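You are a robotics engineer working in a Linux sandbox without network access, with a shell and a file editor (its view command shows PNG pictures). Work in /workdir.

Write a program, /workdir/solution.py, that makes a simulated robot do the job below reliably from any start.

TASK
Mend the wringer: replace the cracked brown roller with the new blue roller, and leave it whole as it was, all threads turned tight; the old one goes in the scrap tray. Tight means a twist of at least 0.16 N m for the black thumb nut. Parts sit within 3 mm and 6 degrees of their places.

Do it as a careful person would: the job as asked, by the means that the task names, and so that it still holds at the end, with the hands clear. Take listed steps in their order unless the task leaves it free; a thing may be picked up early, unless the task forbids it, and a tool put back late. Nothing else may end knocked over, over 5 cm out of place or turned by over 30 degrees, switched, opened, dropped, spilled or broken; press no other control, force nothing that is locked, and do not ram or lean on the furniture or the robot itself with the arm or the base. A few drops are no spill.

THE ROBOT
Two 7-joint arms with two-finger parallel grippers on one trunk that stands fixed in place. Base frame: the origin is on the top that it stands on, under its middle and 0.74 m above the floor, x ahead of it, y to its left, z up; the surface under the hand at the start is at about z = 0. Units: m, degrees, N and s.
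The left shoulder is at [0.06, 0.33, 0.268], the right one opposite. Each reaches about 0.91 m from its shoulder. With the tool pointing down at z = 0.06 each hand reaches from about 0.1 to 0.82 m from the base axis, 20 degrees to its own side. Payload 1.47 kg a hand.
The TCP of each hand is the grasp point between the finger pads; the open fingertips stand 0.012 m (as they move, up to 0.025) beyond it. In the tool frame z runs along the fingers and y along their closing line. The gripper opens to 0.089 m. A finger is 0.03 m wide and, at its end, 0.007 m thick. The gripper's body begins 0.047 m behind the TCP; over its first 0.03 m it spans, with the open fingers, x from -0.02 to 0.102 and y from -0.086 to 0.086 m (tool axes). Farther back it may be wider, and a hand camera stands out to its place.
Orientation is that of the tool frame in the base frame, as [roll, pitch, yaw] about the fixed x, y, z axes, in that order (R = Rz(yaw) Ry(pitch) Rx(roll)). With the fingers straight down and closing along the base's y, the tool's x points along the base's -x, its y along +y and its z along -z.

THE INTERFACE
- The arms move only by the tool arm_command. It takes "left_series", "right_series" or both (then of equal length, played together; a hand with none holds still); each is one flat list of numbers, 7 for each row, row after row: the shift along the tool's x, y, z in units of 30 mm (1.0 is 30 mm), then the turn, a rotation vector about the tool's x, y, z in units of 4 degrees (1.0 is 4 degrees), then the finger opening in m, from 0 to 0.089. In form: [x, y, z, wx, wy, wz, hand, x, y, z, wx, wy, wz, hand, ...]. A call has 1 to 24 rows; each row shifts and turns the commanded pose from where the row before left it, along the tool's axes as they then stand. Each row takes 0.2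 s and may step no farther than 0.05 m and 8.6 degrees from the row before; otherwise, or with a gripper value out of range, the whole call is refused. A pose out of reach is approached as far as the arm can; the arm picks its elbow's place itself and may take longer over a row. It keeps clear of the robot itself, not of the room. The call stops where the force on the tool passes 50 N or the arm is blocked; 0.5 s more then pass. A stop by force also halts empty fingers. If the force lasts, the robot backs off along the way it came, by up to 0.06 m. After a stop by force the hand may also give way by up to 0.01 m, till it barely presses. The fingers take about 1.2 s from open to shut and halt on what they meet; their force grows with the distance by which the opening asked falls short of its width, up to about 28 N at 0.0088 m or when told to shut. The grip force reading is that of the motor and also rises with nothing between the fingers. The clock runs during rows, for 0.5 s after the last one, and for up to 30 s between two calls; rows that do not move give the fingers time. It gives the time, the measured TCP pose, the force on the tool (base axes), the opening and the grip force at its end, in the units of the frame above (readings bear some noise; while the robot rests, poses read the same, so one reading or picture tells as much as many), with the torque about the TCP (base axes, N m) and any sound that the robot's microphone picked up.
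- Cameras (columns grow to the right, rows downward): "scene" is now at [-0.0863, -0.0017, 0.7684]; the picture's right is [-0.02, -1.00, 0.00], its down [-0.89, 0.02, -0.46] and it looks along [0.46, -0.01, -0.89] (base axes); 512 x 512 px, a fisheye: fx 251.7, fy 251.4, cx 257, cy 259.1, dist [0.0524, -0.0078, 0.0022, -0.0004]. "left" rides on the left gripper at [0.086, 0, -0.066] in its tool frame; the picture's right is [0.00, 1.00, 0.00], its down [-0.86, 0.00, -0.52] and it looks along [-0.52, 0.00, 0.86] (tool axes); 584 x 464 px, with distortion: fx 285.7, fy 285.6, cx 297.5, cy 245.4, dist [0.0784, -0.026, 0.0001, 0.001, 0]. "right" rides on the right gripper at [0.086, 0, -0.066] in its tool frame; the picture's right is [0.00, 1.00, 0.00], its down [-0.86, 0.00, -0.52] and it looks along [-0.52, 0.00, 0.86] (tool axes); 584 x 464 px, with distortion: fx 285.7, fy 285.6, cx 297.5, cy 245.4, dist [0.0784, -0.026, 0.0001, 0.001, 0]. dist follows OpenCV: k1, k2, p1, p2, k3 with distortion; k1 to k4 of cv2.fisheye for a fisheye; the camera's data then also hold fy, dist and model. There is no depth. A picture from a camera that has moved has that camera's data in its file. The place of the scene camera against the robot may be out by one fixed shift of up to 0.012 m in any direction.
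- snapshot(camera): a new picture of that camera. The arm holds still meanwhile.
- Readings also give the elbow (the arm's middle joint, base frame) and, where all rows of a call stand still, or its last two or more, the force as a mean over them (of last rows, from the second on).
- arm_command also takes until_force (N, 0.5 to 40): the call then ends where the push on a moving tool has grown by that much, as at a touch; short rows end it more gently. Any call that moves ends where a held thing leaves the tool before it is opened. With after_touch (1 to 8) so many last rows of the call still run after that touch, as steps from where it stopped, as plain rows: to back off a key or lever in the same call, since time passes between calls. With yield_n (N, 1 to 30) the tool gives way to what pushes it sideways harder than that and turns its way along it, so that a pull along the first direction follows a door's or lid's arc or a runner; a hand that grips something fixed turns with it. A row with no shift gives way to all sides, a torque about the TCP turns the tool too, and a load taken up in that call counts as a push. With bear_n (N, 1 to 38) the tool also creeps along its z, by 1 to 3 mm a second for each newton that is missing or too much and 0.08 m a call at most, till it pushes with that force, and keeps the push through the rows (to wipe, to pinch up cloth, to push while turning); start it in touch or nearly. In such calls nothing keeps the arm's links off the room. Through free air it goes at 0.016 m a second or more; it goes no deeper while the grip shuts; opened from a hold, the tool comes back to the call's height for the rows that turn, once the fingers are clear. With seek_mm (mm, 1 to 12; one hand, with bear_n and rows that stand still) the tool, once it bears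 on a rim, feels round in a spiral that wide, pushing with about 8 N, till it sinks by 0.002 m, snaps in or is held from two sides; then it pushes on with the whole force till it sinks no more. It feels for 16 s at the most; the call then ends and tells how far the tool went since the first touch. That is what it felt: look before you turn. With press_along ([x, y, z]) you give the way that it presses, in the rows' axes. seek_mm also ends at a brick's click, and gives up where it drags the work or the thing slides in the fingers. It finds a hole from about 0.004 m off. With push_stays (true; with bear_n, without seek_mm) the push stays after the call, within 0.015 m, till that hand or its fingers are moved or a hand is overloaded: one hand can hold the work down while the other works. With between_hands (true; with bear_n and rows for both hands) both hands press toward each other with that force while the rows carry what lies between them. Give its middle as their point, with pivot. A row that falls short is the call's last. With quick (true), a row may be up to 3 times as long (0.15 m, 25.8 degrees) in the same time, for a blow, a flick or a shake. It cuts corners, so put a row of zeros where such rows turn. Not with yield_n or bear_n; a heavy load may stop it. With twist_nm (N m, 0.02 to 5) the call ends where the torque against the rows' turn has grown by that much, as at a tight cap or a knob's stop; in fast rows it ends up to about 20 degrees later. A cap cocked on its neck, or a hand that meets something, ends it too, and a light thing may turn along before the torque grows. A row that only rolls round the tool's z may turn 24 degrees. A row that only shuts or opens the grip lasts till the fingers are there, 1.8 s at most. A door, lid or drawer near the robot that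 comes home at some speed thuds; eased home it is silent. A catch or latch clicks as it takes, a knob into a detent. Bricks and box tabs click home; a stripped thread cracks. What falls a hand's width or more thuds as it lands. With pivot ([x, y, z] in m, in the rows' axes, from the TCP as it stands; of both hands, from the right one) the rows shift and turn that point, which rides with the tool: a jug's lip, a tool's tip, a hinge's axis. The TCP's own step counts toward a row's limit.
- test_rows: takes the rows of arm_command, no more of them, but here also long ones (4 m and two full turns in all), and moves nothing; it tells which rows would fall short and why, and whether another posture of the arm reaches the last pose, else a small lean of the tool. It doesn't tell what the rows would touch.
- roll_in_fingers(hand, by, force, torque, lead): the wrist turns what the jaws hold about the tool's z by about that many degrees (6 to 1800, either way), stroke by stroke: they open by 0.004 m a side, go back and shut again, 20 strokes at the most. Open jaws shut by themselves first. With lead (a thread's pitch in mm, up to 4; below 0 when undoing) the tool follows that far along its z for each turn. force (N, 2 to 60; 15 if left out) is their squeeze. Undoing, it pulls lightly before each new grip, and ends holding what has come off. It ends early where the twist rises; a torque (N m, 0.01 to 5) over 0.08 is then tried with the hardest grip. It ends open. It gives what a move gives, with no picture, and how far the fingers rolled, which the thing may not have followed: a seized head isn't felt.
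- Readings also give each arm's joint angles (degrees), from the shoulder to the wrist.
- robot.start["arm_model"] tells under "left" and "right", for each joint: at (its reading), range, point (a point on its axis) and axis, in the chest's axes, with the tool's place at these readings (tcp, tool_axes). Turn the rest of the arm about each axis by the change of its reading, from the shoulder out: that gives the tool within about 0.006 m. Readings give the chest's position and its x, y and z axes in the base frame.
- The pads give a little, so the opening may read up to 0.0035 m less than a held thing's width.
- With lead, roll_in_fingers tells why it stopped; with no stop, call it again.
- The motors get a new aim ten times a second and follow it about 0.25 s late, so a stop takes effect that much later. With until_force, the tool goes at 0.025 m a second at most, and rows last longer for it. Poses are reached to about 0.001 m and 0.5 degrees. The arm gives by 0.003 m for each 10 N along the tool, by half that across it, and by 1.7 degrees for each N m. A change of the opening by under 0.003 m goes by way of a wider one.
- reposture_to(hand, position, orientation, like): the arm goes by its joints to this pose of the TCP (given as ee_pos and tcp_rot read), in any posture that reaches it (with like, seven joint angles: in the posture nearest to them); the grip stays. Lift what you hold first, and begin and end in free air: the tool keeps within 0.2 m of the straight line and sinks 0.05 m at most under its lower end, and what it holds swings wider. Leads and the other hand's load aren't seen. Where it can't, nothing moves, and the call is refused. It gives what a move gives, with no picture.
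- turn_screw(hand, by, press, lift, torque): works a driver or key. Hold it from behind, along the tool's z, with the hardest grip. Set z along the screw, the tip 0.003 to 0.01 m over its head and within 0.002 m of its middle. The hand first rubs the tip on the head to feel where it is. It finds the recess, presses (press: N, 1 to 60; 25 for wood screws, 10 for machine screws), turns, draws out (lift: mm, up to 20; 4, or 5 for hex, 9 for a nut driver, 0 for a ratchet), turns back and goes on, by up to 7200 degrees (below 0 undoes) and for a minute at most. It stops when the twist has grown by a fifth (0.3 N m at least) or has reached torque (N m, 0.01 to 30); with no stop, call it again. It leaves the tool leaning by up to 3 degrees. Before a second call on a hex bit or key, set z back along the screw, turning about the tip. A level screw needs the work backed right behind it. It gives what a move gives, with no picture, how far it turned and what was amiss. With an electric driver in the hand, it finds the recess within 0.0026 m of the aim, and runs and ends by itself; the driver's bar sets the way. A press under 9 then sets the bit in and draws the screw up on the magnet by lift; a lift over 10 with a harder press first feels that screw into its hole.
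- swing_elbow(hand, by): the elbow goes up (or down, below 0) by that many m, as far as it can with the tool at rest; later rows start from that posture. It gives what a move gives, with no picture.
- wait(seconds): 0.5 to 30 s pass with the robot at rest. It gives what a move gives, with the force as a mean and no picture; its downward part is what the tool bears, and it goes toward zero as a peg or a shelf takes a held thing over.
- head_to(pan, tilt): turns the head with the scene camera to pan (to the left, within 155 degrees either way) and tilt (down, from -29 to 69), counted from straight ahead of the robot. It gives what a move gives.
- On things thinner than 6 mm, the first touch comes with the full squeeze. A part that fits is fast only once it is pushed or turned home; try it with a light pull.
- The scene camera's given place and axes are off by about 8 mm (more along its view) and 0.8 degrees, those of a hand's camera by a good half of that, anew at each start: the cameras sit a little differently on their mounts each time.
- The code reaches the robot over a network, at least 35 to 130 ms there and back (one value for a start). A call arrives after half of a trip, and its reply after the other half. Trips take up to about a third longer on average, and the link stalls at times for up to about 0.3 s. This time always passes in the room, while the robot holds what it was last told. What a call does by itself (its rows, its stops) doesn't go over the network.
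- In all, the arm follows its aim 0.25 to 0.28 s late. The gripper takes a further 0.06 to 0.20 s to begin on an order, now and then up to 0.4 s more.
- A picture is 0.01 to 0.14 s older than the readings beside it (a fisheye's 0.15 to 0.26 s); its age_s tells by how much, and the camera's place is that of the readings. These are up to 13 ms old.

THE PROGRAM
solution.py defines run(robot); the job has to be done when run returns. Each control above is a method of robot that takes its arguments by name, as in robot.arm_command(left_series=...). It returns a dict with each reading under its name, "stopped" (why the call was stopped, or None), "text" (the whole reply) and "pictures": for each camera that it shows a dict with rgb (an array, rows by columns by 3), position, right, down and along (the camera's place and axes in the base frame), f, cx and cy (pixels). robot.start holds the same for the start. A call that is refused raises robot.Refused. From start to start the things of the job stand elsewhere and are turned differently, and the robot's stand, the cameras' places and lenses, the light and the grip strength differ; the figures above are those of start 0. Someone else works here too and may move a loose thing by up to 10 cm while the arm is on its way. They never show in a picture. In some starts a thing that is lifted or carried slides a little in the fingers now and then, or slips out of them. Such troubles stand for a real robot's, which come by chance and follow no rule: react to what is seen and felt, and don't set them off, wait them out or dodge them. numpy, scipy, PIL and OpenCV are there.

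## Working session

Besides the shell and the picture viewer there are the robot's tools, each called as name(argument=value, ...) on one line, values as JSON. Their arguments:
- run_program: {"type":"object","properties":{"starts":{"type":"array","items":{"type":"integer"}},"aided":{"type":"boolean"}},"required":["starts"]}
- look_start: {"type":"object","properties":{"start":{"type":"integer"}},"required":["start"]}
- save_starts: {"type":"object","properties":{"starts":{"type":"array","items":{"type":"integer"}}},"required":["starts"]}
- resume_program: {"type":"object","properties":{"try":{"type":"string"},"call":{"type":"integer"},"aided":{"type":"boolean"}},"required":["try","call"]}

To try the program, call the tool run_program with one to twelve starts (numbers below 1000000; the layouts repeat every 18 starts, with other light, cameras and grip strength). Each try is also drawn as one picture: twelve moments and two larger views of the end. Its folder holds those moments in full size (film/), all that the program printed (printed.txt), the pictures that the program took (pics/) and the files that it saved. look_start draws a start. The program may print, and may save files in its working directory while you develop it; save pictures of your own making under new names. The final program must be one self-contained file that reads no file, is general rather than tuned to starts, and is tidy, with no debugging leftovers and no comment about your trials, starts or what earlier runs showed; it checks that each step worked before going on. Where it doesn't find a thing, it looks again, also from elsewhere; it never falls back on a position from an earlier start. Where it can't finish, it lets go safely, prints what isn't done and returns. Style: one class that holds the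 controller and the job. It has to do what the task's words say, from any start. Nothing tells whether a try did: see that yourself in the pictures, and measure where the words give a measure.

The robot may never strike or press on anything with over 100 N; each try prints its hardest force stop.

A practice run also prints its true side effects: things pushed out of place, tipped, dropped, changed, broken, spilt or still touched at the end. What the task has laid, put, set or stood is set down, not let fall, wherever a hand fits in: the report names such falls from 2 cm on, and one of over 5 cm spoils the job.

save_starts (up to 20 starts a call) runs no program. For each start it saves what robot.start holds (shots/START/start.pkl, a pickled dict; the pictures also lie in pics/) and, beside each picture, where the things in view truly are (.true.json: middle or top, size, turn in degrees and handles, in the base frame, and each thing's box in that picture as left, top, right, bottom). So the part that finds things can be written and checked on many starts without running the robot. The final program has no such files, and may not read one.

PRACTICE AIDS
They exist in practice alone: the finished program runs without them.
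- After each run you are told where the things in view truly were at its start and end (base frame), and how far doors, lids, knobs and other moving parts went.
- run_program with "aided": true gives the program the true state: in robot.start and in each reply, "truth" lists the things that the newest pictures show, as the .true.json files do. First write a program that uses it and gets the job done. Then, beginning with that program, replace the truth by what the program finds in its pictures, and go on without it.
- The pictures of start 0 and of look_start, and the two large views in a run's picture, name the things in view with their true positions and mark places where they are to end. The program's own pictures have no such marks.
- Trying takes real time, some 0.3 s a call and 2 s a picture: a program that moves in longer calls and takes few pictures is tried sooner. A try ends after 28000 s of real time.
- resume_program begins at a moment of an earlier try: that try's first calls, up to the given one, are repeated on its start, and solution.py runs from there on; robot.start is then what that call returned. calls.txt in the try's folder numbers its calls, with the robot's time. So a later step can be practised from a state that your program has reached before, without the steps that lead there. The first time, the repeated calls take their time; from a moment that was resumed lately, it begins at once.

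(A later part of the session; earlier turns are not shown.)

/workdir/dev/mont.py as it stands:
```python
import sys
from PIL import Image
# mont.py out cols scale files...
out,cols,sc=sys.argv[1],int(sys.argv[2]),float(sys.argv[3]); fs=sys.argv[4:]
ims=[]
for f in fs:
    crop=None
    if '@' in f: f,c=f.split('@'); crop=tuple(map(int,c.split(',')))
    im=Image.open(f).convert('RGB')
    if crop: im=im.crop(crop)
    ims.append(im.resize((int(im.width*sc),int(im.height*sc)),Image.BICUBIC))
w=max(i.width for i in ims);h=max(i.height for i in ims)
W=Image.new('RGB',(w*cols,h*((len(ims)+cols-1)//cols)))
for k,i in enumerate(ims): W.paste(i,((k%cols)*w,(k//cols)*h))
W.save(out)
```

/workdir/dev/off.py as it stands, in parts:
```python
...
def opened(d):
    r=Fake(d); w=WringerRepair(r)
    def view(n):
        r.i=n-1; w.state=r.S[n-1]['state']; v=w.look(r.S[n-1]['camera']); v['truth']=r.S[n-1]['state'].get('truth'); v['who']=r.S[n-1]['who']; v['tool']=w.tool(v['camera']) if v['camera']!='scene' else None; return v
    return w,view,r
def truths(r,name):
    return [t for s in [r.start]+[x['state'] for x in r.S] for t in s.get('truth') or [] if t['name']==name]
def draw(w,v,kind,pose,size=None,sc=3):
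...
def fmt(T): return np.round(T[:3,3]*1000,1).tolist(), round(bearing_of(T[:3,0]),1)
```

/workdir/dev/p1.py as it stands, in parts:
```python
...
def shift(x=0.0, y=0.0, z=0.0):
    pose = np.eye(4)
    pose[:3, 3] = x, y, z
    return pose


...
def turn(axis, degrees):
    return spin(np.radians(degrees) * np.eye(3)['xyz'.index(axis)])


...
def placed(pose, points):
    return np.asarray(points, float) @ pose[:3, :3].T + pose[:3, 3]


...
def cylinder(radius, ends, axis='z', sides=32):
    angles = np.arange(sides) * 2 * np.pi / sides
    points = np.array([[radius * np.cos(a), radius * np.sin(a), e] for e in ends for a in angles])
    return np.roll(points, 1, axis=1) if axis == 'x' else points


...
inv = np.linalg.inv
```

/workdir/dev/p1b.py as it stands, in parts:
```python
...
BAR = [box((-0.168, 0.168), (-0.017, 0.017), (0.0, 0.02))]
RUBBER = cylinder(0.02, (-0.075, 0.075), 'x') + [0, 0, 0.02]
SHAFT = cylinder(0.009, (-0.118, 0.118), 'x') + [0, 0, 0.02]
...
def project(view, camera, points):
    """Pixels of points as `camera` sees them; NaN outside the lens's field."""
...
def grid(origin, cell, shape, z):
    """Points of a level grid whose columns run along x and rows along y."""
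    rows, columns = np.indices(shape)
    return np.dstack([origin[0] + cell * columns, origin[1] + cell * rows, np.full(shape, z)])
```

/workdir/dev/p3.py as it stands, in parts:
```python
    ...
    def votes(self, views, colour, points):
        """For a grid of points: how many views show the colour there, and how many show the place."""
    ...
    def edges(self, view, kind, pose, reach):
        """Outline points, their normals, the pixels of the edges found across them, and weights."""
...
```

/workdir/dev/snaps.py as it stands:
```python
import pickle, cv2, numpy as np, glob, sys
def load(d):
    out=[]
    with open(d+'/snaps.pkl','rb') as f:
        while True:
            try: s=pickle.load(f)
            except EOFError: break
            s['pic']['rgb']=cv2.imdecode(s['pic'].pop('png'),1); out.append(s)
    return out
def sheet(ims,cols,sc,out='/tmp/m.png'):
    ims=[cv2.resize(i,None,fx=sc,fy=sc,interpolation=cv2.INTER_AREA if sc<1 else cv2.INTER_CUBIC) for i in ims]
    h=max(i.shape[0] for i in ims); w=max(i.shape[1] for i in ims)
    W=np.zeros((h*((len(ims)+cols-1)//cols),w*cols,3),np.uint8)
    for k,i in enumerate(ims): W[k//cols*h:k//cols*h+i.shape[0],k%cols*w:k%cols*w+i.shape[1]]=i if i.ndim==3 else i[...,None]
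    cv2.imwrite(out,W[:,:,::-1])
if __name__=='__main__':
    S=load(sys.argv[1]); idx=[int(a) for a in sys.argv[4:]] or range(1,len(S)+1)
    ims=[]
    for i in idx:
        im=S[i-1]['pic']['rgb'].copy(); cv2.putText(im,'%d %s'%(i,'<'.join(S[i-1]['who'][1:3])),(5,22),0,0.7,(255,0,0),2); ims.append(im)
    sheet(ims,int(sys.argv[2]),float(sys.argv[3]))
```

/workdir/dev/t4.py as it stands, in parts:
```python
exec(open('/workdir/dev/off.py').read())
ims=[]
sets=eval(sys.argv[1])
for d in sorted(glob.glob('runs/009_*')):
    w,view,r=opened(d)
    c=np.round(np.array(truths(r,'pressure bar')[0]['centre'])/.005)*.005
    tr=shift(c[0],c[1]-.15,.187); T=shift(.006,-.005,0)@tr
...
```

View /tmp/m.png

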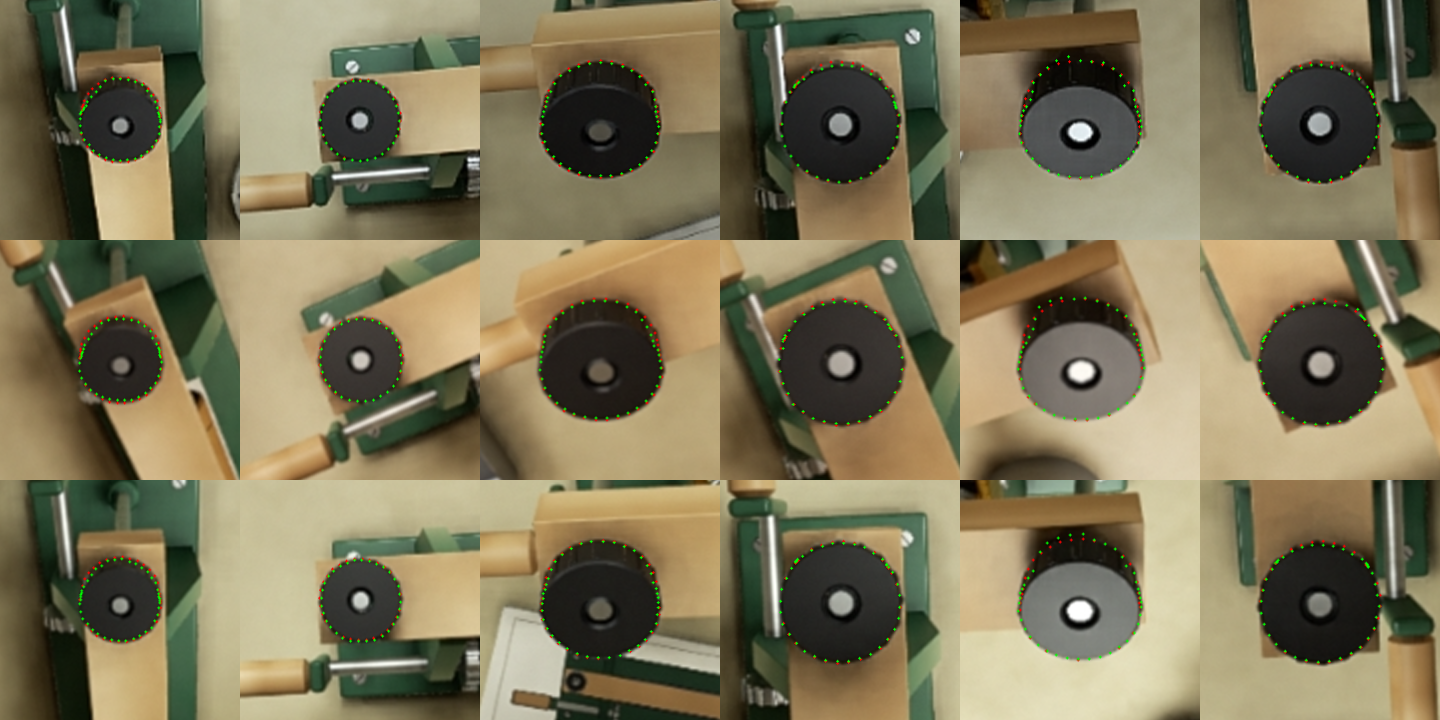

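```bash
cd /workdir; cat > dev/t5.py <<'E'
exec(open('/workdir/dev/off.py').read())
D=[]
for d in sorted(glob.glob('runs/009_*'))[::2]:
    w,view,r=opened(d)
    c=np.round(np.array(truths(r,'pressure bar')[0]['centre'])/.005)*.005
    tr=shift(c[0],c[1]-.15,.187); V=[view(n) for n in (14,15,16,17,10,11,12,13)]
    T,sup=w.fit(V,'nut',tr,(.01,.01,.003,0,0,0),(20,16,10,5,3,3),(.004,)*3+(.4,)*3)
    D.append((w,V,T,tr,w.mount['left'].copy()))
def trial(rad,bot,fs,mix=(0,2,-.5),top=0.017):
    OUTLINES['nut']=([cylinder(rad,(bot,top)),cylinder(.0095,(0,bot))],[],mix)
    R=[];Z=[];B=[]
    for w,V,T,tr,m in D:
        w.mount['left']=m.copy()
        for v in V: v['f']=v.setdefault('f0',v['f'])*fs; v['fy']=v.setdefault('fy0',v['fy'])*fs
        T2,sup=w.fit(V,'nut',T,(.01,.01,.01,0,0,0),(4,3,3),(.004,)*3+(.4,)*3)
        res=[]
        for v in V:
            p,n,f,wt=w.edges(v,'nut',T2,3); res.append(np.sum((project(v,w.eye(v),placed(T2,p))-f)*n,1)[wt>.5])
        res=np.concatenate(res); b=np.median(res); R.append(np.mean(np.minimum(np.abs(res-b),1.5))); Z.append((T2-tr)[2,3]*1000); B.append(b)
    print(rad,bot,fs,mix,'mad %.3f'%np.mean(R),'z',np.round(Z,1),'bias',np.round(B,1))
for a in ((.0152,.006,1),(.0152,.005,1),(.0152,.004,1),(.0152,.007,1),(.0148,.006,1),(.0148,.005,1),(.0156,.006,1),(.0152,.006,1.01),(.0152,.006,.99)): trial(*a)
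for mix in ((0,2,0),(0,1,-1),(0,3,-.3),(-1,2,-.3)): trial(.015,.0055,1,mix)
E
python3 dev/t5.py
```

```text
0.0152 0.006 1 (0, 2, -0.5) mad 0.451 z [-1.4 -0.8 -0.7 -1.4 -0.5 -0.9] bias [0.6 0.5 0.3 0.5 0.4 0.8]
0.0152 0.005 1 (0, 2, -0.5) mad 0.493 z [-1.3 -0.5  0.  -1.3 -0.2 -0.7] bias [0.6 0.5 0.4 0.5 0.5 0.8]
0.0152 0.004 1 (0, 2, -0.5) mad 0.528 z [-1.3 -0.4  0.3 -1.3 -0.1 -0.8] bias [0.6 0.6 0.4 0.5 0.5 0.8]
0.0152 0.007 1 (0, 2, -0.5) mad 0.430 z [-1.7 -1.1 -1.4 -1.6 -0.7 -1.4] bias [0.5 0.5 0.2 0.4 0.4 0.7]
0.0148 0.006 1 (0, 2, -0.5) mad 0.473 z [-1.4 -0.8 -0.7 -1.5 -0.6 -1. ] bias [ 0.1  0.1 -0.1 -0.  -0.   0.3]
0.0148 0.005 1 (0, 2, -0.5) mad 0.513 z [-1.3 -0.5  0.1 -1.5 -0.3 -0.7] bias [ 0.1  0.1 -0.  -0.   0.   0.3]
0.0156 0.006 1 (0, 2, -0.5) mad 0.438 z [-1.4 -0.7 -0.8 -1.2 -0.4 -0.9] bias [1.  1.  0.8 0.9 0.9 1.3]
0.0152 0.006 1.01 (0, 2, -0.5) mad 0.458 z [-1.5 -0.8 -0.8 -1.5 -0.6 -1. ] bias [0.6 0.6 0.4 0.5 0.5 0.8]
0.0152 0.006 0.99 (0, 2, -0.5) mad 0.450 z [-1.3 -0.7 -0.6 -1.3 -0.4 -0.8] bias [0.5 0.4 0.3 0.4 0.4 0.7]
0.015 0.0055 1 (0, 2, 0) mad 0.626 z [-1.3 -0.2  0.5 -1.3  0.6 -0.3] bias [1.3 1.1 0.9 0.8 1.  1.5]
0.015 0.0055 1 (0, 1, -1) mad 0.464 z [-1.6 -0.9 -0.8 -1.6 -0.8 -1.1] bias [-0.1 -0.2 -0.3 -0.1 -0.3 -0. ]
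0.015 0.0055 1 (0, 3, -0.3) mad 0.571 z [-1.2 -0.2  0.2 -1.3  0.1 -0.4] bias [0.8 0.7 0.5 0.5 0.6 1.1]
0.015 0.0055 1 (-1, 2, -0.3) mad 0.528 z [-1.1 -0.3  0.2 -1.1 -0.1 -0.5] bias [0.8 0.8 0.5 0.6 0.7 1.1]
```

```bash
cd /workdir; cat > dev/t6.py <<'E'
exec(open('/workdir/dev/off.py').read())
ims=[]
for d in sorted(glob.glob('runs/009_*')):
    w,view,r=opened(d)
    c=np.round(np.array(truths(r,'pressure bar')[0]['centre'])/.005)*.005
    tr=shift(c[0],c[1]-.15,.187); V=[view(n) for n in (14,15,16,17,10,11,12,13)]
    T,sup=w.fit(V,'nut',tr,(.01,.01,float(sys.argv[1]),0,0,0),(20,16,10,5,3,3),(.004,)*3+(.4,)*3); w.calibrated.add('left')
    A=[view(n) for n in range(10,23)]
    th=truths(r,'blue roller')[0]; tb=shift(*th['centre'][:2])@turn('z',th['yaw'])
    R,s1=w.fit(A+[view(n) for n in range(6,10)],'roller',tb,(.01,.01,.01,0,0,3),(6,4,3))
    tb2=shift(c[0],c[1],.166)@turn('z',90)
    B,s2=w.fit(A,'bar',tb2,(.01,.01,.01,0,0,3),(6,4,3))
    N,s3=w.fit(A[8:],'nut',shift(0,.3)@tr,(.01,.01,.01,0,0,0),(6,4,3))
    th=truths(r,'wringer scrap')[0]; tt=shift(*th['top'][:2])
    Y,s4=w.fit([view(n) for n in range(6,10)]+A[:8],'tray',tt@shift(.004,-.004)@turn('z',3),(.01,.01,0,0,0,3),(10,6,4,3))
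    print(d[-2:],'nut',np.round((T-tr)[:3,3]*1000,1),'nut2',np.round((N-shift(0,.3)@tr)[:3,3]*1000,1),'roller',fmt(inv(tb)@R),'%.2f'%s1,'bar',fmt(inv(tb2)@B),'%.2f'%s2,'tray',fmt(inv(tt)@Y),'%.2f'%s4)
    if d[-2:] in ('19','29'): ims+=[draw(w,A[10],'roller',R,None,1),draw(w,A[5],'bar',B,None,1),draw(w,A[13-1],'tray',Y,None,1)]
sheet(ims,3,1)
E
python3 dev/t6.py 0.003
```

```text
19 nut [-0.1  0.6 -1.4] nut2 [-0.1  0.6 -1.4] roller ([-1.6, 0.8, -6.8], np.float64(-0.1)) 0.67 bar ([1.0, 1.0, -1.2], np.float64(0.0)) 0.55 tray ([-0.6, 0.8, 0.0], np.float64(-0.2)) 0.58
20 nut [-0.6 -0.2 -1.5] nut2 [-0.5 -0.2 -1.4] roller ([0.2, -1.1, -1.9], np.float64(0.6)) 0.81 bar ([-0.0, 1.4, -1.2], np.float64(0.0)) 0.53 tray ([-1.5, -0.1, 0.0], np.float64(-0.4)) 0.58
22 nut [ 0.2  0.6 -0.7] nut2 [ 0.4  0.5 -1. ] roller ([-0.8, -0.5, -2.1], np.float64(-0.5)) 0.60 bar ([1.1, 0.3, -1.0], np.float64(0.0)) 0.56 tray ([0.1, 0.0, 0.0], np.float64(-0.3)) 0.57
23 nut [-0.3 -0.7 -1.2] nut2 [-0.3 -0.7 -1.6] roller ([-2.0, -0.1, -1.4], np.float64(-0.4)) 0.68 bar ([-0.1, 1.0, -1.7], np.float64(0.1)) 0.56 tray ([0.3, -1.2, 0.0], np.float64(-0.2)) 0.59
25 nut [-0.   0.5 -0.7] nut2 [ 0.2  0.5 -1. ] roller ([-0.2, -1.0, 1.8], np.float64(0.0)) 0.69 bar ([0.8, 0.6, -2.1], np.float64(0.0)) 0.43 tray ([-1.2, -1.1, 0.0], np.float64(-0.7)) 0.57
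26 nut [-0.1 -0.7 -1.2] nut2 [-0.  -0.8 -1.2] roller ([0.1, 0.3, -3.1], np.float64(-0.2)) 0.78 bar ([-0.7, 1.0, -1.0], np.float64(0.0)) 0.52 tray ([0.0, 0.5, 0.0], np.float64(-0.1)) 0.59
27 nut [ 0.4 -0.6 -1.4] nut2 [ 0.5 -0.6 -1.6] roller ([1.9, 0.6, -4.0], np.float64(-0.2)) 0.77 bar ([-0.4, 0.4, -1.5], np.float64(-0.0)) 0.56 tray ([-0.2, 0.8, 0.0], np.float64(-0.2)) 0.60
28 nut [ 0.1  0.6 -0.8] nut2 [-0.1  0.4 -0.8] roller ([-2.5, 0.7, 1.3], np.float64(0.5)) 0.75 bar ([0.7, 0.8, -1.1], np.float64(-0.1)) 0.45 tray ([0.1, 0.2, 0.0], np.float64(-0.2)) 0.54
29 nut [-0.   0.5 -0.7] nut2 [-0.1  0.6 -0.9] roller ([0.4, -0.5, 3.6], np.float64(0.2)) 0.72 bar ([0.8, 1.0, -0.7], np.float64(0.0)) 0.55 tray ([-0.5, 0.0, 0.0], np.float64(-0.5)) 0.58
30 nut [ 0.7  0.4 -0.9] nut2 [ 0.6  0.4 -0.5] roller ([2.6, -0.9, -2.0], np.float64(-0.4)) 0.79 bar ([0.5, 0.3, -0.5], np.float64(-0.1)) 0.51 tray ([1.0, 0.4, 0.0], np.float64(-0.4)) 0.61
32 nut [ 0.7  0.3 -0.7] nut2 [ 0.7  0.4 -1. ] roller ([0.8, -0.2, -3.0], np.float64(0.2)) 0.86 bar ([0.7, 0.0, -0.9], np.float64(-0.1)) 0.51 tray ([0.5, -0.2, 0.0], np.float64(-0.2)) 0.58
33 nut [ 0.8 -0.7 -1.3] nut2 [ 0.7 -0.8 -1.3] roller ([-2.7, 0.0, -3.0], np.float64(-0.5)) 0.66 bar ([-0.3, -0.0, -1.3], np.float64(-0.1)) 0.56 tray ([1.0, -0.2, 0.0], np.float64(-0.3)) 0.59
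```

View /tmp/m.png

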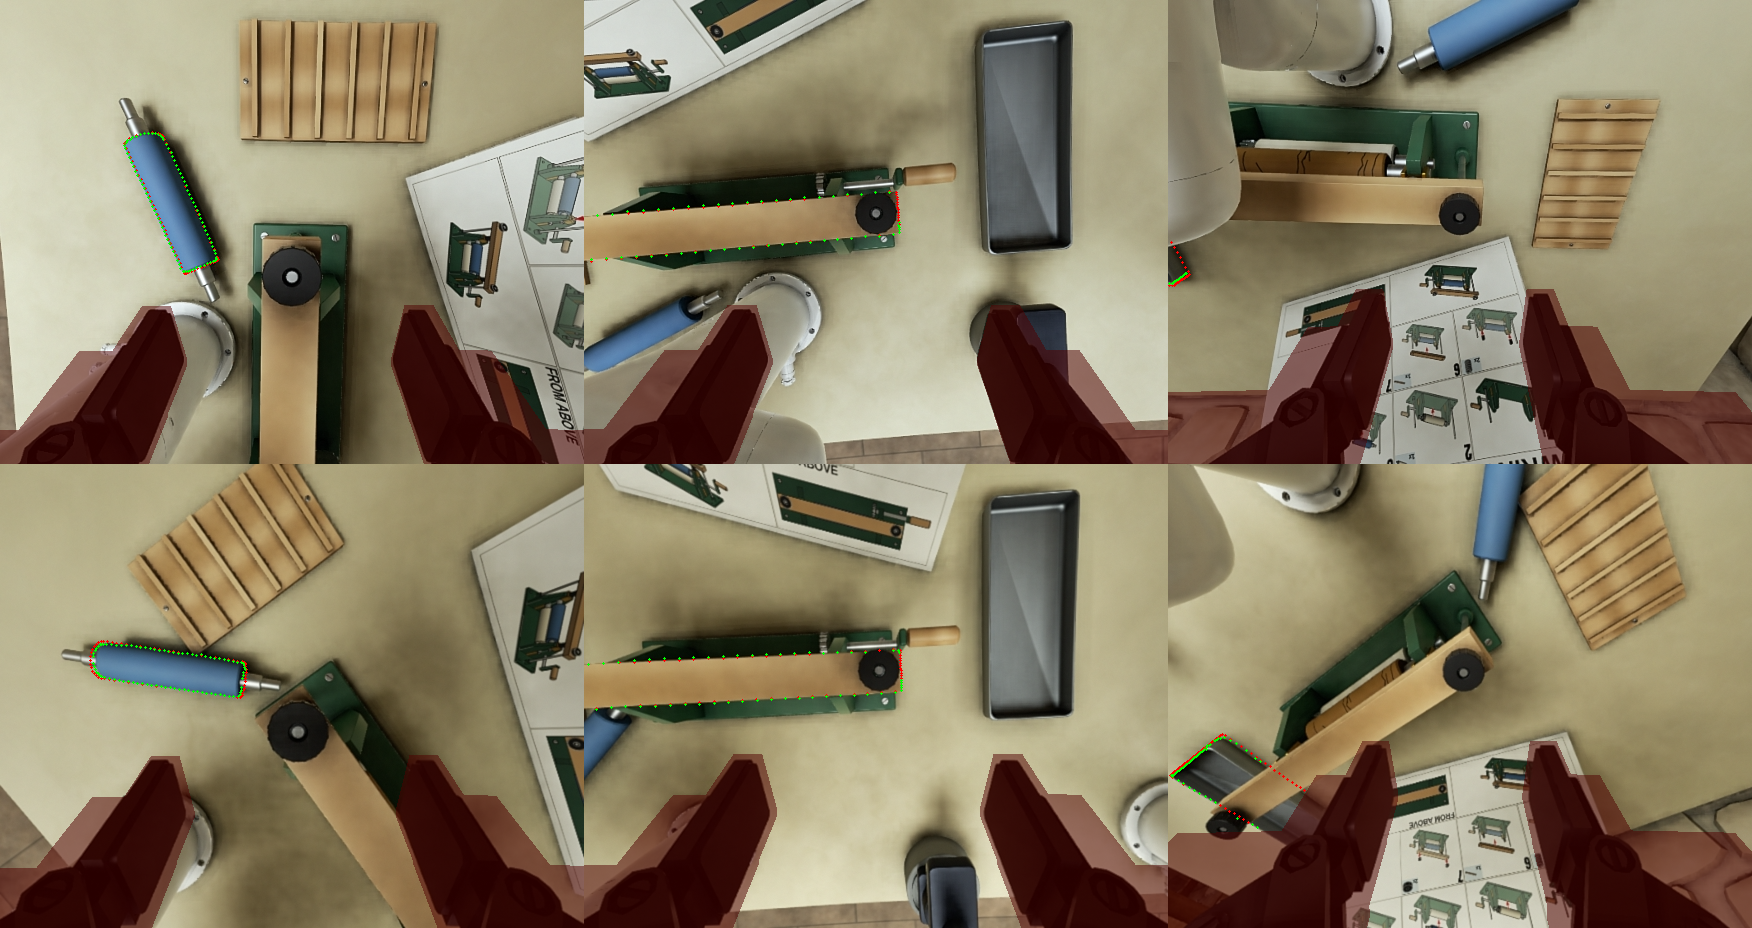

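```bash
cd /workdir; cat > dev/t7.py <<'E'
exec(open('/workdir/dev/off.py').read())
D=[]
for d in sorted(glob.glob('runs/009_*')):
    w,view,r=opened(d)
    c=np.round(np.array(truths(r,'pressure bar')[0]['centre'])/.005)*.005
    tr=shift(c[0],c[1]-.15,.1865); V=[view(n) for n in (14,15,16,17,10,11,12,13)]
    T,sup=w.fit(V,'nut',tr,(.01,.01,.001,0,0,0),(20,16,10,5,3,3),(.004,)*3+(.4,)*3); w.calibrated.add('left')
    th=truths(r,'blue roller')[0]; tb=shift(*th['centre'][:2])@turn('z',th['yaw'])
    D.append((w,[view(n) for n in range(18,23)],tb))
for L in (.075,.074,.073,.072,.071,.07):
    OUTLINES['roller']=([cylinder(.02,(-L,L),'x')+[0,0,.02]],[],(-1,1,0)); res=[];side=[]
    for w,V,tb in D:
        for v in V:
            R,s=w.fit([v],'roller',tb,(.01,.01,0,0,0,3),(6,4,3))
            p,n,f,wt=w.edges(v,'roller',R,4)
            if len(p)<60: continue
            e=np.sum((project(v,w.eye(v),placed(R,p))-f)*n,1); end=(np.abs(p[:,0])>L-1e-4)&(wt>.5)
            if (p[end,0]>0).sum()>5 and (p[end,0]<0).sum()>5: res.append(np.median(e[end])); side.append(np.median(e[~end]))
    print(L,len(res),np.mean(res).round(2),np.mean(side).round(2))
E
python3 dev/t7.py; python3 dev/mont.py /tmp/m.png 4 3 runs/008_start13/bearpark1_post.png@270,230,410,370 runs/008_start13/bearpark1_post.png@380,230,520,370 runs/008_start13/bear0_pre.png@220,240,360,380 runs/008_start13/bearpark0_pre.png@220,240,360,380 runs/002_start3/side0.png@260,200,400,340 runs/008_start13/slota.png@180,120,320,260 runs/008_start13/new_post.png@200,0,380,140 runs/007_start3/opend.png@260,150,400,290
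```

```text
0.075 27 1.71 0.18
0.074 29 1.38 0.15
0.073 30 0.78 0.14
0.072 31 0.21 0.11
0.071 32 -0.16 0.12
0.07 34 -0.34 0.12
```

View /tmp/m.png

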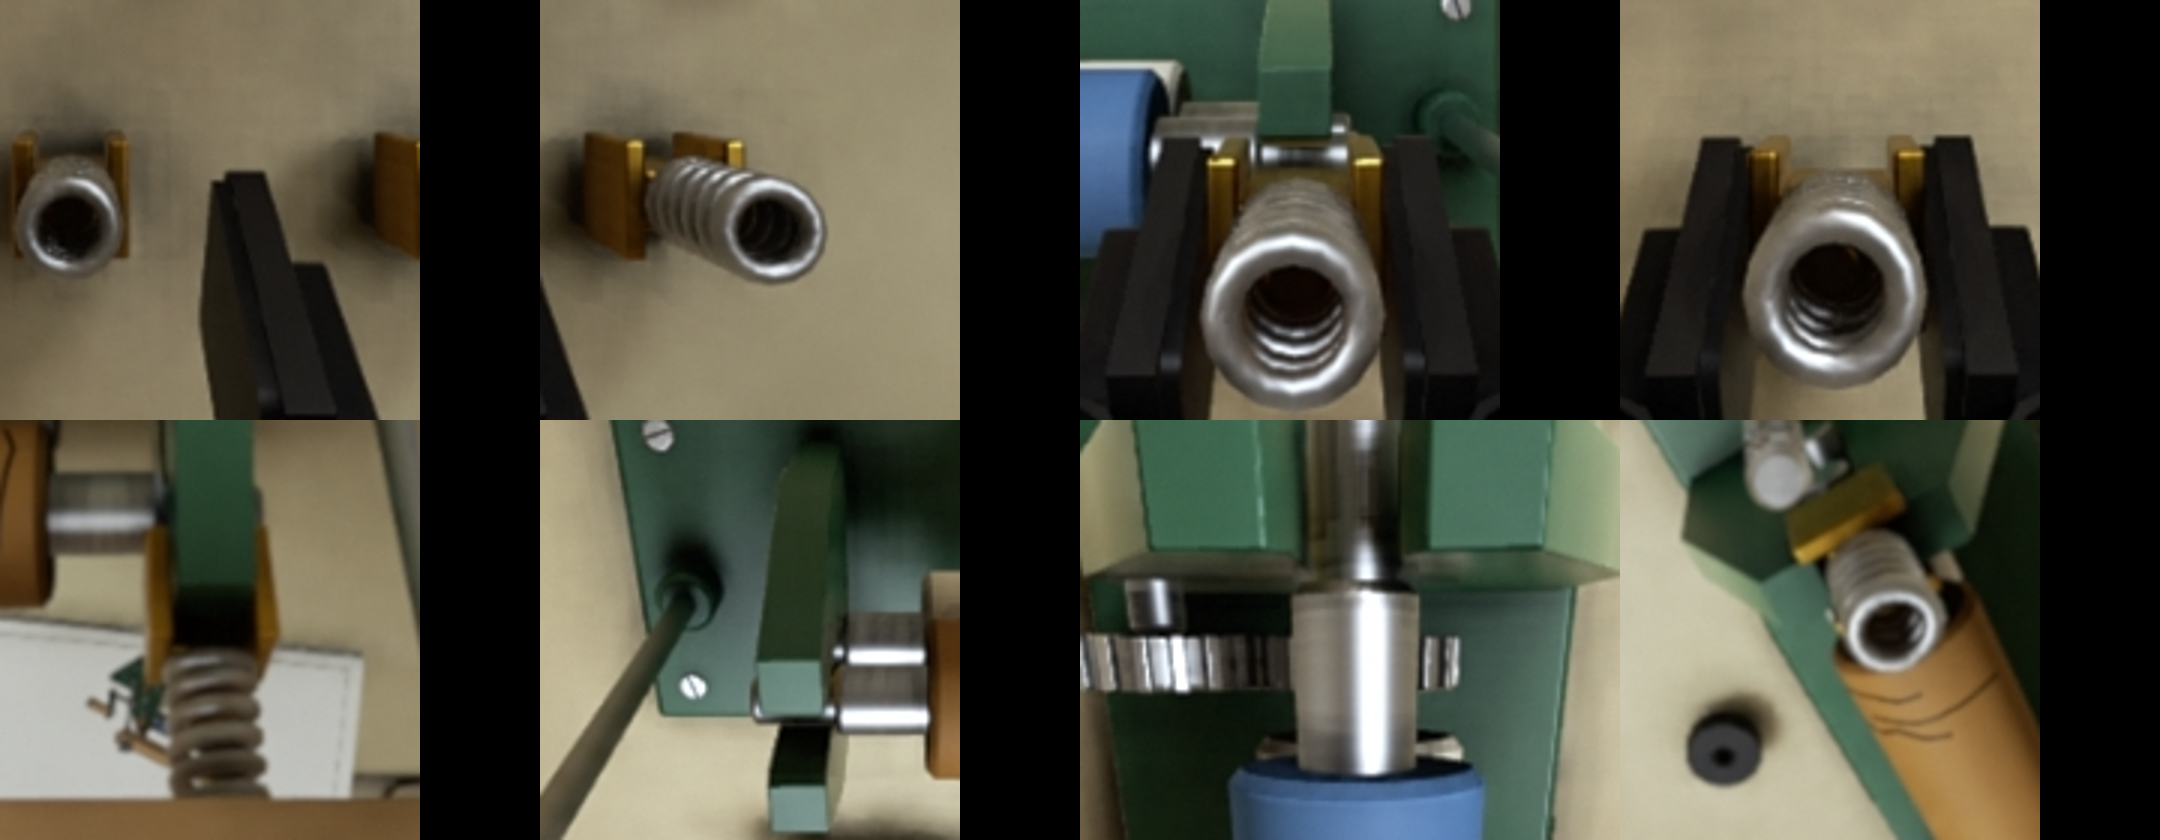

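```bash
cd /workdir; for s in 31 13 36; do echo == $s; grep -E "TRUTH (bearing|blue|bar)|^down|grip0.0[03]" runs/008_start$s/log.txt | cut -c1-150 | sed -n '/TRUTH blue/,$p' | head -34; done | cut -c1-150 | awk 'NR<75'
```

```text
== 31
TRUTH blue [0.116, -0.035, 0.228] 67.0 111 in tool [85.3  2.9 42.5]
TRUTH blue [0.283, -0.065, 0.227] 80.0 113 in tool [84.9  5.1 43.6]
down 338.6 [0.2934, 0.0199, 0.1606] [-180.0, -0.2, -90.5] F [-2.5, 0.6, 0.0] T [0.05, 0.09, -0.31] w 0.0323 27.9 [51, -10, 2, 140, 1, 50, -38] stopped
TRUTH blue [0.283, -0.07, 0.15] 79.0 95 in tool [89.9  9.6 10.9]
TRUTH blue [0.281, -0.053, 0.099] 2.0 72 in tool [73.1 11.7 62.2]
grip0.000 354.4 [0.3452, 0.5701, 0.0345] [179.9, -32.1, -89.7] F [-0.16, 0.04, -0.04] T [-0.02, 0.02, -0.04] w 0.024 27.9 [-40, 21, -11, 126, 26, 62, 
TRUTH bearing [0.344, 0.557, 0.257] 0.0 0 in tool [ 3.1  0.1 17.9]
TRUTH bearing [0.295, 0.124, 0.257] -90.0 0 in tool [ 3.3 -0.5 17.7]
down 364.8 [0.3077, 0.124, 0.1607] [-179.9, -31.7, -179.8] F [-0.4, 0.0, -0.1] T [0.02, -0.01, 0.01] w 0.024 28.0 [29, -1, 0, 130, 15, 80, -157] stopp
TRUTH bearing [0.295, 0.124, 0.147] -90.0 0 in tool [ 3.6  0.1 18.3]
grip0.036 366.1 [0.3077, 0.1239, 0.1607] [-179.9, -31.7, -179.8] F [0.08, -0.16, 0.12] T [0.02, 0.01, -0.01] w 0.0366 0.1 [29, -1, 0, 130, 15, 80, -15
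TRUTH bearing [0.295, 0.125, 0.089] -89.0 0 in tool [-26.9   1.3  67.7]
grip0.000 379.1 [0.4255, 0.57, 0.0364] [-179.9, -32.3, -90.0] F [0.09, 0.21, -0.09] T [0.03, -0.03, -0.01] w 0.024 28.1 [-43, 28, -1, 114, 26, 64, -15
TRUTH bearing [0.426, 0.557, 0.255] 0.0 0 in tool [ 2.7  0.  19.2]
TRUTH bearing [0.295, -0.085, 0.252] -90.0 0 in tool [ 0.4  0.2 22.4]
down 390.2 [0.3081, -0.0849, 0.1681] [179.9, -32.0, -179.7] F [-0.6, 0.3, -1.4] T [0.0, 0.02, -0.01] w 0.024 27.8 [46, 22, 2, 99, 23, 82, -139] stoppe
TRUTH bearing [0.296, -0.085, 0.149] -90.0 0 in tool [ 0.1 -0.1 22.6]
grip0.036 391.5 [0.3081, -0.0851, 0.1682] [179.9, -32.0, -179.7] F [0.01, -0.09, -0.58] T [0.0, 0.01, -0.06] w 0.0365 0.5 [46, 22, 2, 99, 23, 82, -139
TRUTH bearing [0.294, -0.089, 0.142] -90.0 14 in tool [-1.9 -3.9 29.7]
grip0.000 403.2 [0.4354, 0.0199, 0.0268] [-179.9, 0.1, -90.0] F [-0.13, -0.23, 0.21] T [-0.02, 0.0, -0.03] w 0.034 28.1 [43, 22, -4, 125, 2, 33, -52] 
TRUTH bar [0.436, 0.022, 0.233] -90.0 0 in tool [-0.9  0.2 16.7]
TRUTH bar [0.295, 0.02, 0.233] -90.0 0 in tool [-0.6 -0.1 16.8]
down 410.8 [0.2954, 0.0189, 0.2049] [179.8, -0.2, -90.0] F [0.0, 0.0, -2.1] T [-0.02, -0.01, 0.01] w 0.034 27.6 [51, -14, 2, 135, 1, 58, -38] stopped 
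TRUTH bar [0.295, 0.02, 0.188] -90.0 1 in tool [-1.2  0.3 16.9]
TRUTH bar [0.295, 0.02, 0.182] -90.0 5 in tool [-0.9  0.2 23.1]
down 436.7 [0.2954, 0.1697, 0.2221] [180.0, 0.0, 115.8] F [-2.0, -1.2, 1.4] T [0.02, 0.01, 0.07] w 0.0294 22.5 [32, -38, 2, 151, 2, 67, 149] stopped i
down 539.6 [0.295, -0.1308, 0.2306] [-179.9, 0.2, 87.3] F [-0.6, -0.7, -1.1] T [0.02, 0.01, -0.01] w 0.0302 27.7 [57, 9, 7, 106, -1, 65, 151] stopped 
== 13
TRUTH blue [0.145, 0.049, 0.251] 73.0 0 in tool [-0.5 -0.3 16.6]
TRUTH blue [0.295, 0.02, 0.254] 90.0 1 in tool [-0.3 -0.5 16.2]
down 366.1 [0.2953, 0.0204, 0.1184] [179.9, 0.0, -90.1] F [-0.9, 1.4, -3.1] T [-0.07, 0.01, -0.08] w 0.0394 27.6 [51, -6, 2, 143, 0, 43, -38] stopped 
TRUTH blue [0.295, 0.021, 0.102] 90.0 0 in tool [-0.6  0.3 16.4]
TRUTH blue [0.294, 0.021, 0.102] 90.0 4 in tool [-0.6  2.4 16.4]
grip0.000 380.5 [0.3438, 0.5706, 0.0344] [179.9, -32.0, -90.0] F [-0.06, 0.1, 0.12] T [0.03, -0.03, 0.02] w 0.0241 27.8 [-42, 20, -9, 126, 26, 62, -15
TRUTH bearing [0.343, 0.56, 0.258] 0.0 0 in tool [ 2.6 -0.4 17.2]
TRUTH bearing [0.295, 0.125, 0.257] -90.0 0 in tool [ 2.2  0.2 16.6]
down 390.2 [0.3059, 0.1255, 0.1435] [179.9, -31.9, -180.0] F [0.6, 1.2, -0.1] T [0.05, 0.0, -0.02] w 0.0241 28.2 [28, 0, 1, 131, 15, 77, -158] stopped
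TRUTH bearing [0.295, 0.125, 0.13] -90.0 0 in tool [ 2.1 -0.5 17.2]
grip0.036 391.2 [0.3059, 0.1255, 0.1435] [179.9, -31.9, -180.0] F [0.36, 0.13, -0.31] T [-0.02, 0.02, -0.02] w 0.0365 0.1 [28, 0, 1, 131, 15, 77, -158
TRUTH bearing [0.295, 0.126, 0.13] -90.0 0 in tool [ 2.1  0.5 17.2]
grip0.000 405.7 [0.4251, 0.5707, 0.0342] [-179.8, -32.3, -90.2] F [0.03, -0.03, 0.11] T [-0.01, -0.01, 0.02] w 0.024 28.0 [-43, 28, -1, 114, 26, 64, -
TRUTH bearing [0.427, 0.557, 0.256] 0.0 0 in tool [ 2.7  0.2 17.4]
TRUTH bearing [0.295, -0.085, 0.257] -90.0 0 in tool [ 2.5  0.6 17. ]
down 414.3 [0.3069, -0.0862, 0.1603] [179.8, -32.1, -179.7] F [1.0, 0.5, 0.0] T [0.03, 0.01, -0.01] w 0.024 28.1 [46, 23, 2, 100, 23, 81, -140] stoppe
TRUTH bearing [0.296, -0.086, 0.147] -90.0 0 in tool [ 2.2  0.2 17.1]
grip0.036 415.5 [0.3068, -0.0862, 0.1603] [179.6, -31.6, -179.6] F [-0.16, -0.01, 0.09] T [-0.02, 0.0, -0.01] w 0.0364 0.0 [46, 23, 2, 100, 22, 81, -1
TRUTH bearing [0.296, -0.085, 0.129] -90.0 1 in tool [-7.2  1.  32.3]
grip0.000 428.1 [0.4344, 0.0203, 0.025] [180.0, -0.1, -90.0] F [-0.29, -0.17, 0.41] T [0.06, -0.02, 0.01] w 0.0338 27.9 [43, 22, -3, 125, 2, 32, -52] 
TRUTH bar [0.434, 0.02, 0.23] -90.0 0 in tool [-0.1 -0.2 15.5]
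TRUTH bar [0.294, 0.02, 0.235] -90.0 0 in tool [ 0.1  0.6 14.8]
down 435.2 [0.2957, 0.0194, 0.1909] [-179.6, -0.2, -90.0] F [-0.7, 0.8, 0.4] T [-0.03, 0.02, 0.04] w 0.0338 28.3 [51, -13, 2, 137, 0, 56, -37] stopped
TRUTH bar [0.296, 0.019, 0.176] -90.0 0 in tool [ 0.3 -0.2 14.9]
TRUTH bar [0.295, 0.019, 0.176] -90.0 1 in tool [ 0.4  1.8 14.7]
down 460.3 [0.2963, 0.1696, 0.2302] [179.8, -0.1, 116.1] F [0.5, 0.1, 1.0] T [0.0, 0.0, -0.01] w 0.0303 25.4 [32, -38, 2, 149, 1, 68, 149] stopped in 
down 578.2 [0.2952, -0.1299, 0.2227] [-179.7, 0.2, 86.9] F [-0.3, -0.6, 1.1] T [0.04, 0.13, -0.03] w 0.0304 26.4 [57, 9, 6, 107, -1, 64, 150] stopped 
== 36
TRUTH blue [0.222, 0.17, 0.202] 170.0 95 in tool [26.8 -0.5 66.1]
TRUTH blue [0.296, -0.054, 0.202] 92.0 96 in tool [23.6 -1.3 67.7]
```

```bash
cd /workdir; sed -i 's/RUBBER = cylinder(0.02, (-0.075, 0.075)/RUBBER = cylinder(0.02, (-0.0717, 0.0717)/' dev/p1b.py; cat > dev/t8.py <<'E'
exec(open('/workdir/dev/off.py').read())
ims=[]
for d in ('runs/009_start29','runs/009_start23'):
    w,view,r=opened(d)
    c=np.round(np.array(truths(r,'pressure bar')[0]['centre'])/.005)*.005
    tr=shift(c[0],c[1]-.15,.1865); V=[view(n) for n in (14,15,16,17,10,11,12,13)]
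    T,sup=w.fit(V,'nut',tr,(.01,.01,.001,0,0,0),(20,16,10,5,3,3),(.004,)*3+(.4,)*3); w.calibrated.add('left')
    V+=[view(n) for n in (6,7,9,18,19,20,21,22)]
    cell=.004; best=[]
    for col in ('wood','green'):
      H=np.zeros((70,150))
      for z in np.arange(0,.21,.005):
        P=grid((c[1]-.3,c[0]-.14),cell,(70,150),z)[...,[1,0,2]]
        sh,se=w.votes(V,col,P); tb,_=w.votes(V,'table',P)
        H[(sh>0.55*se)&(se>3)&(tb<.5)]=z+.005
      if col=='wood':
        ii,jj=np.nonzero(H[:,:30]>0); print('handle x',(ii.min()*cell-.14).round(3),(ii.max()*cell-.14).round(3),'y',jj.min()*cell-.3,'top',H[:,:30].max())
      ims.append(cv2.applyColorMap((H/.21*255).astype(np.uint8),cv2.COLORMAP_TURBO)[:,:,::-1])
sheet(ims,2,5)
E
python3 dev/t8.py
```

```text
handle x 0.028 0.044 y -0.23199999999999998 top 0.135
handle x 0.028 0.044 y -0.236 top 0.15
```

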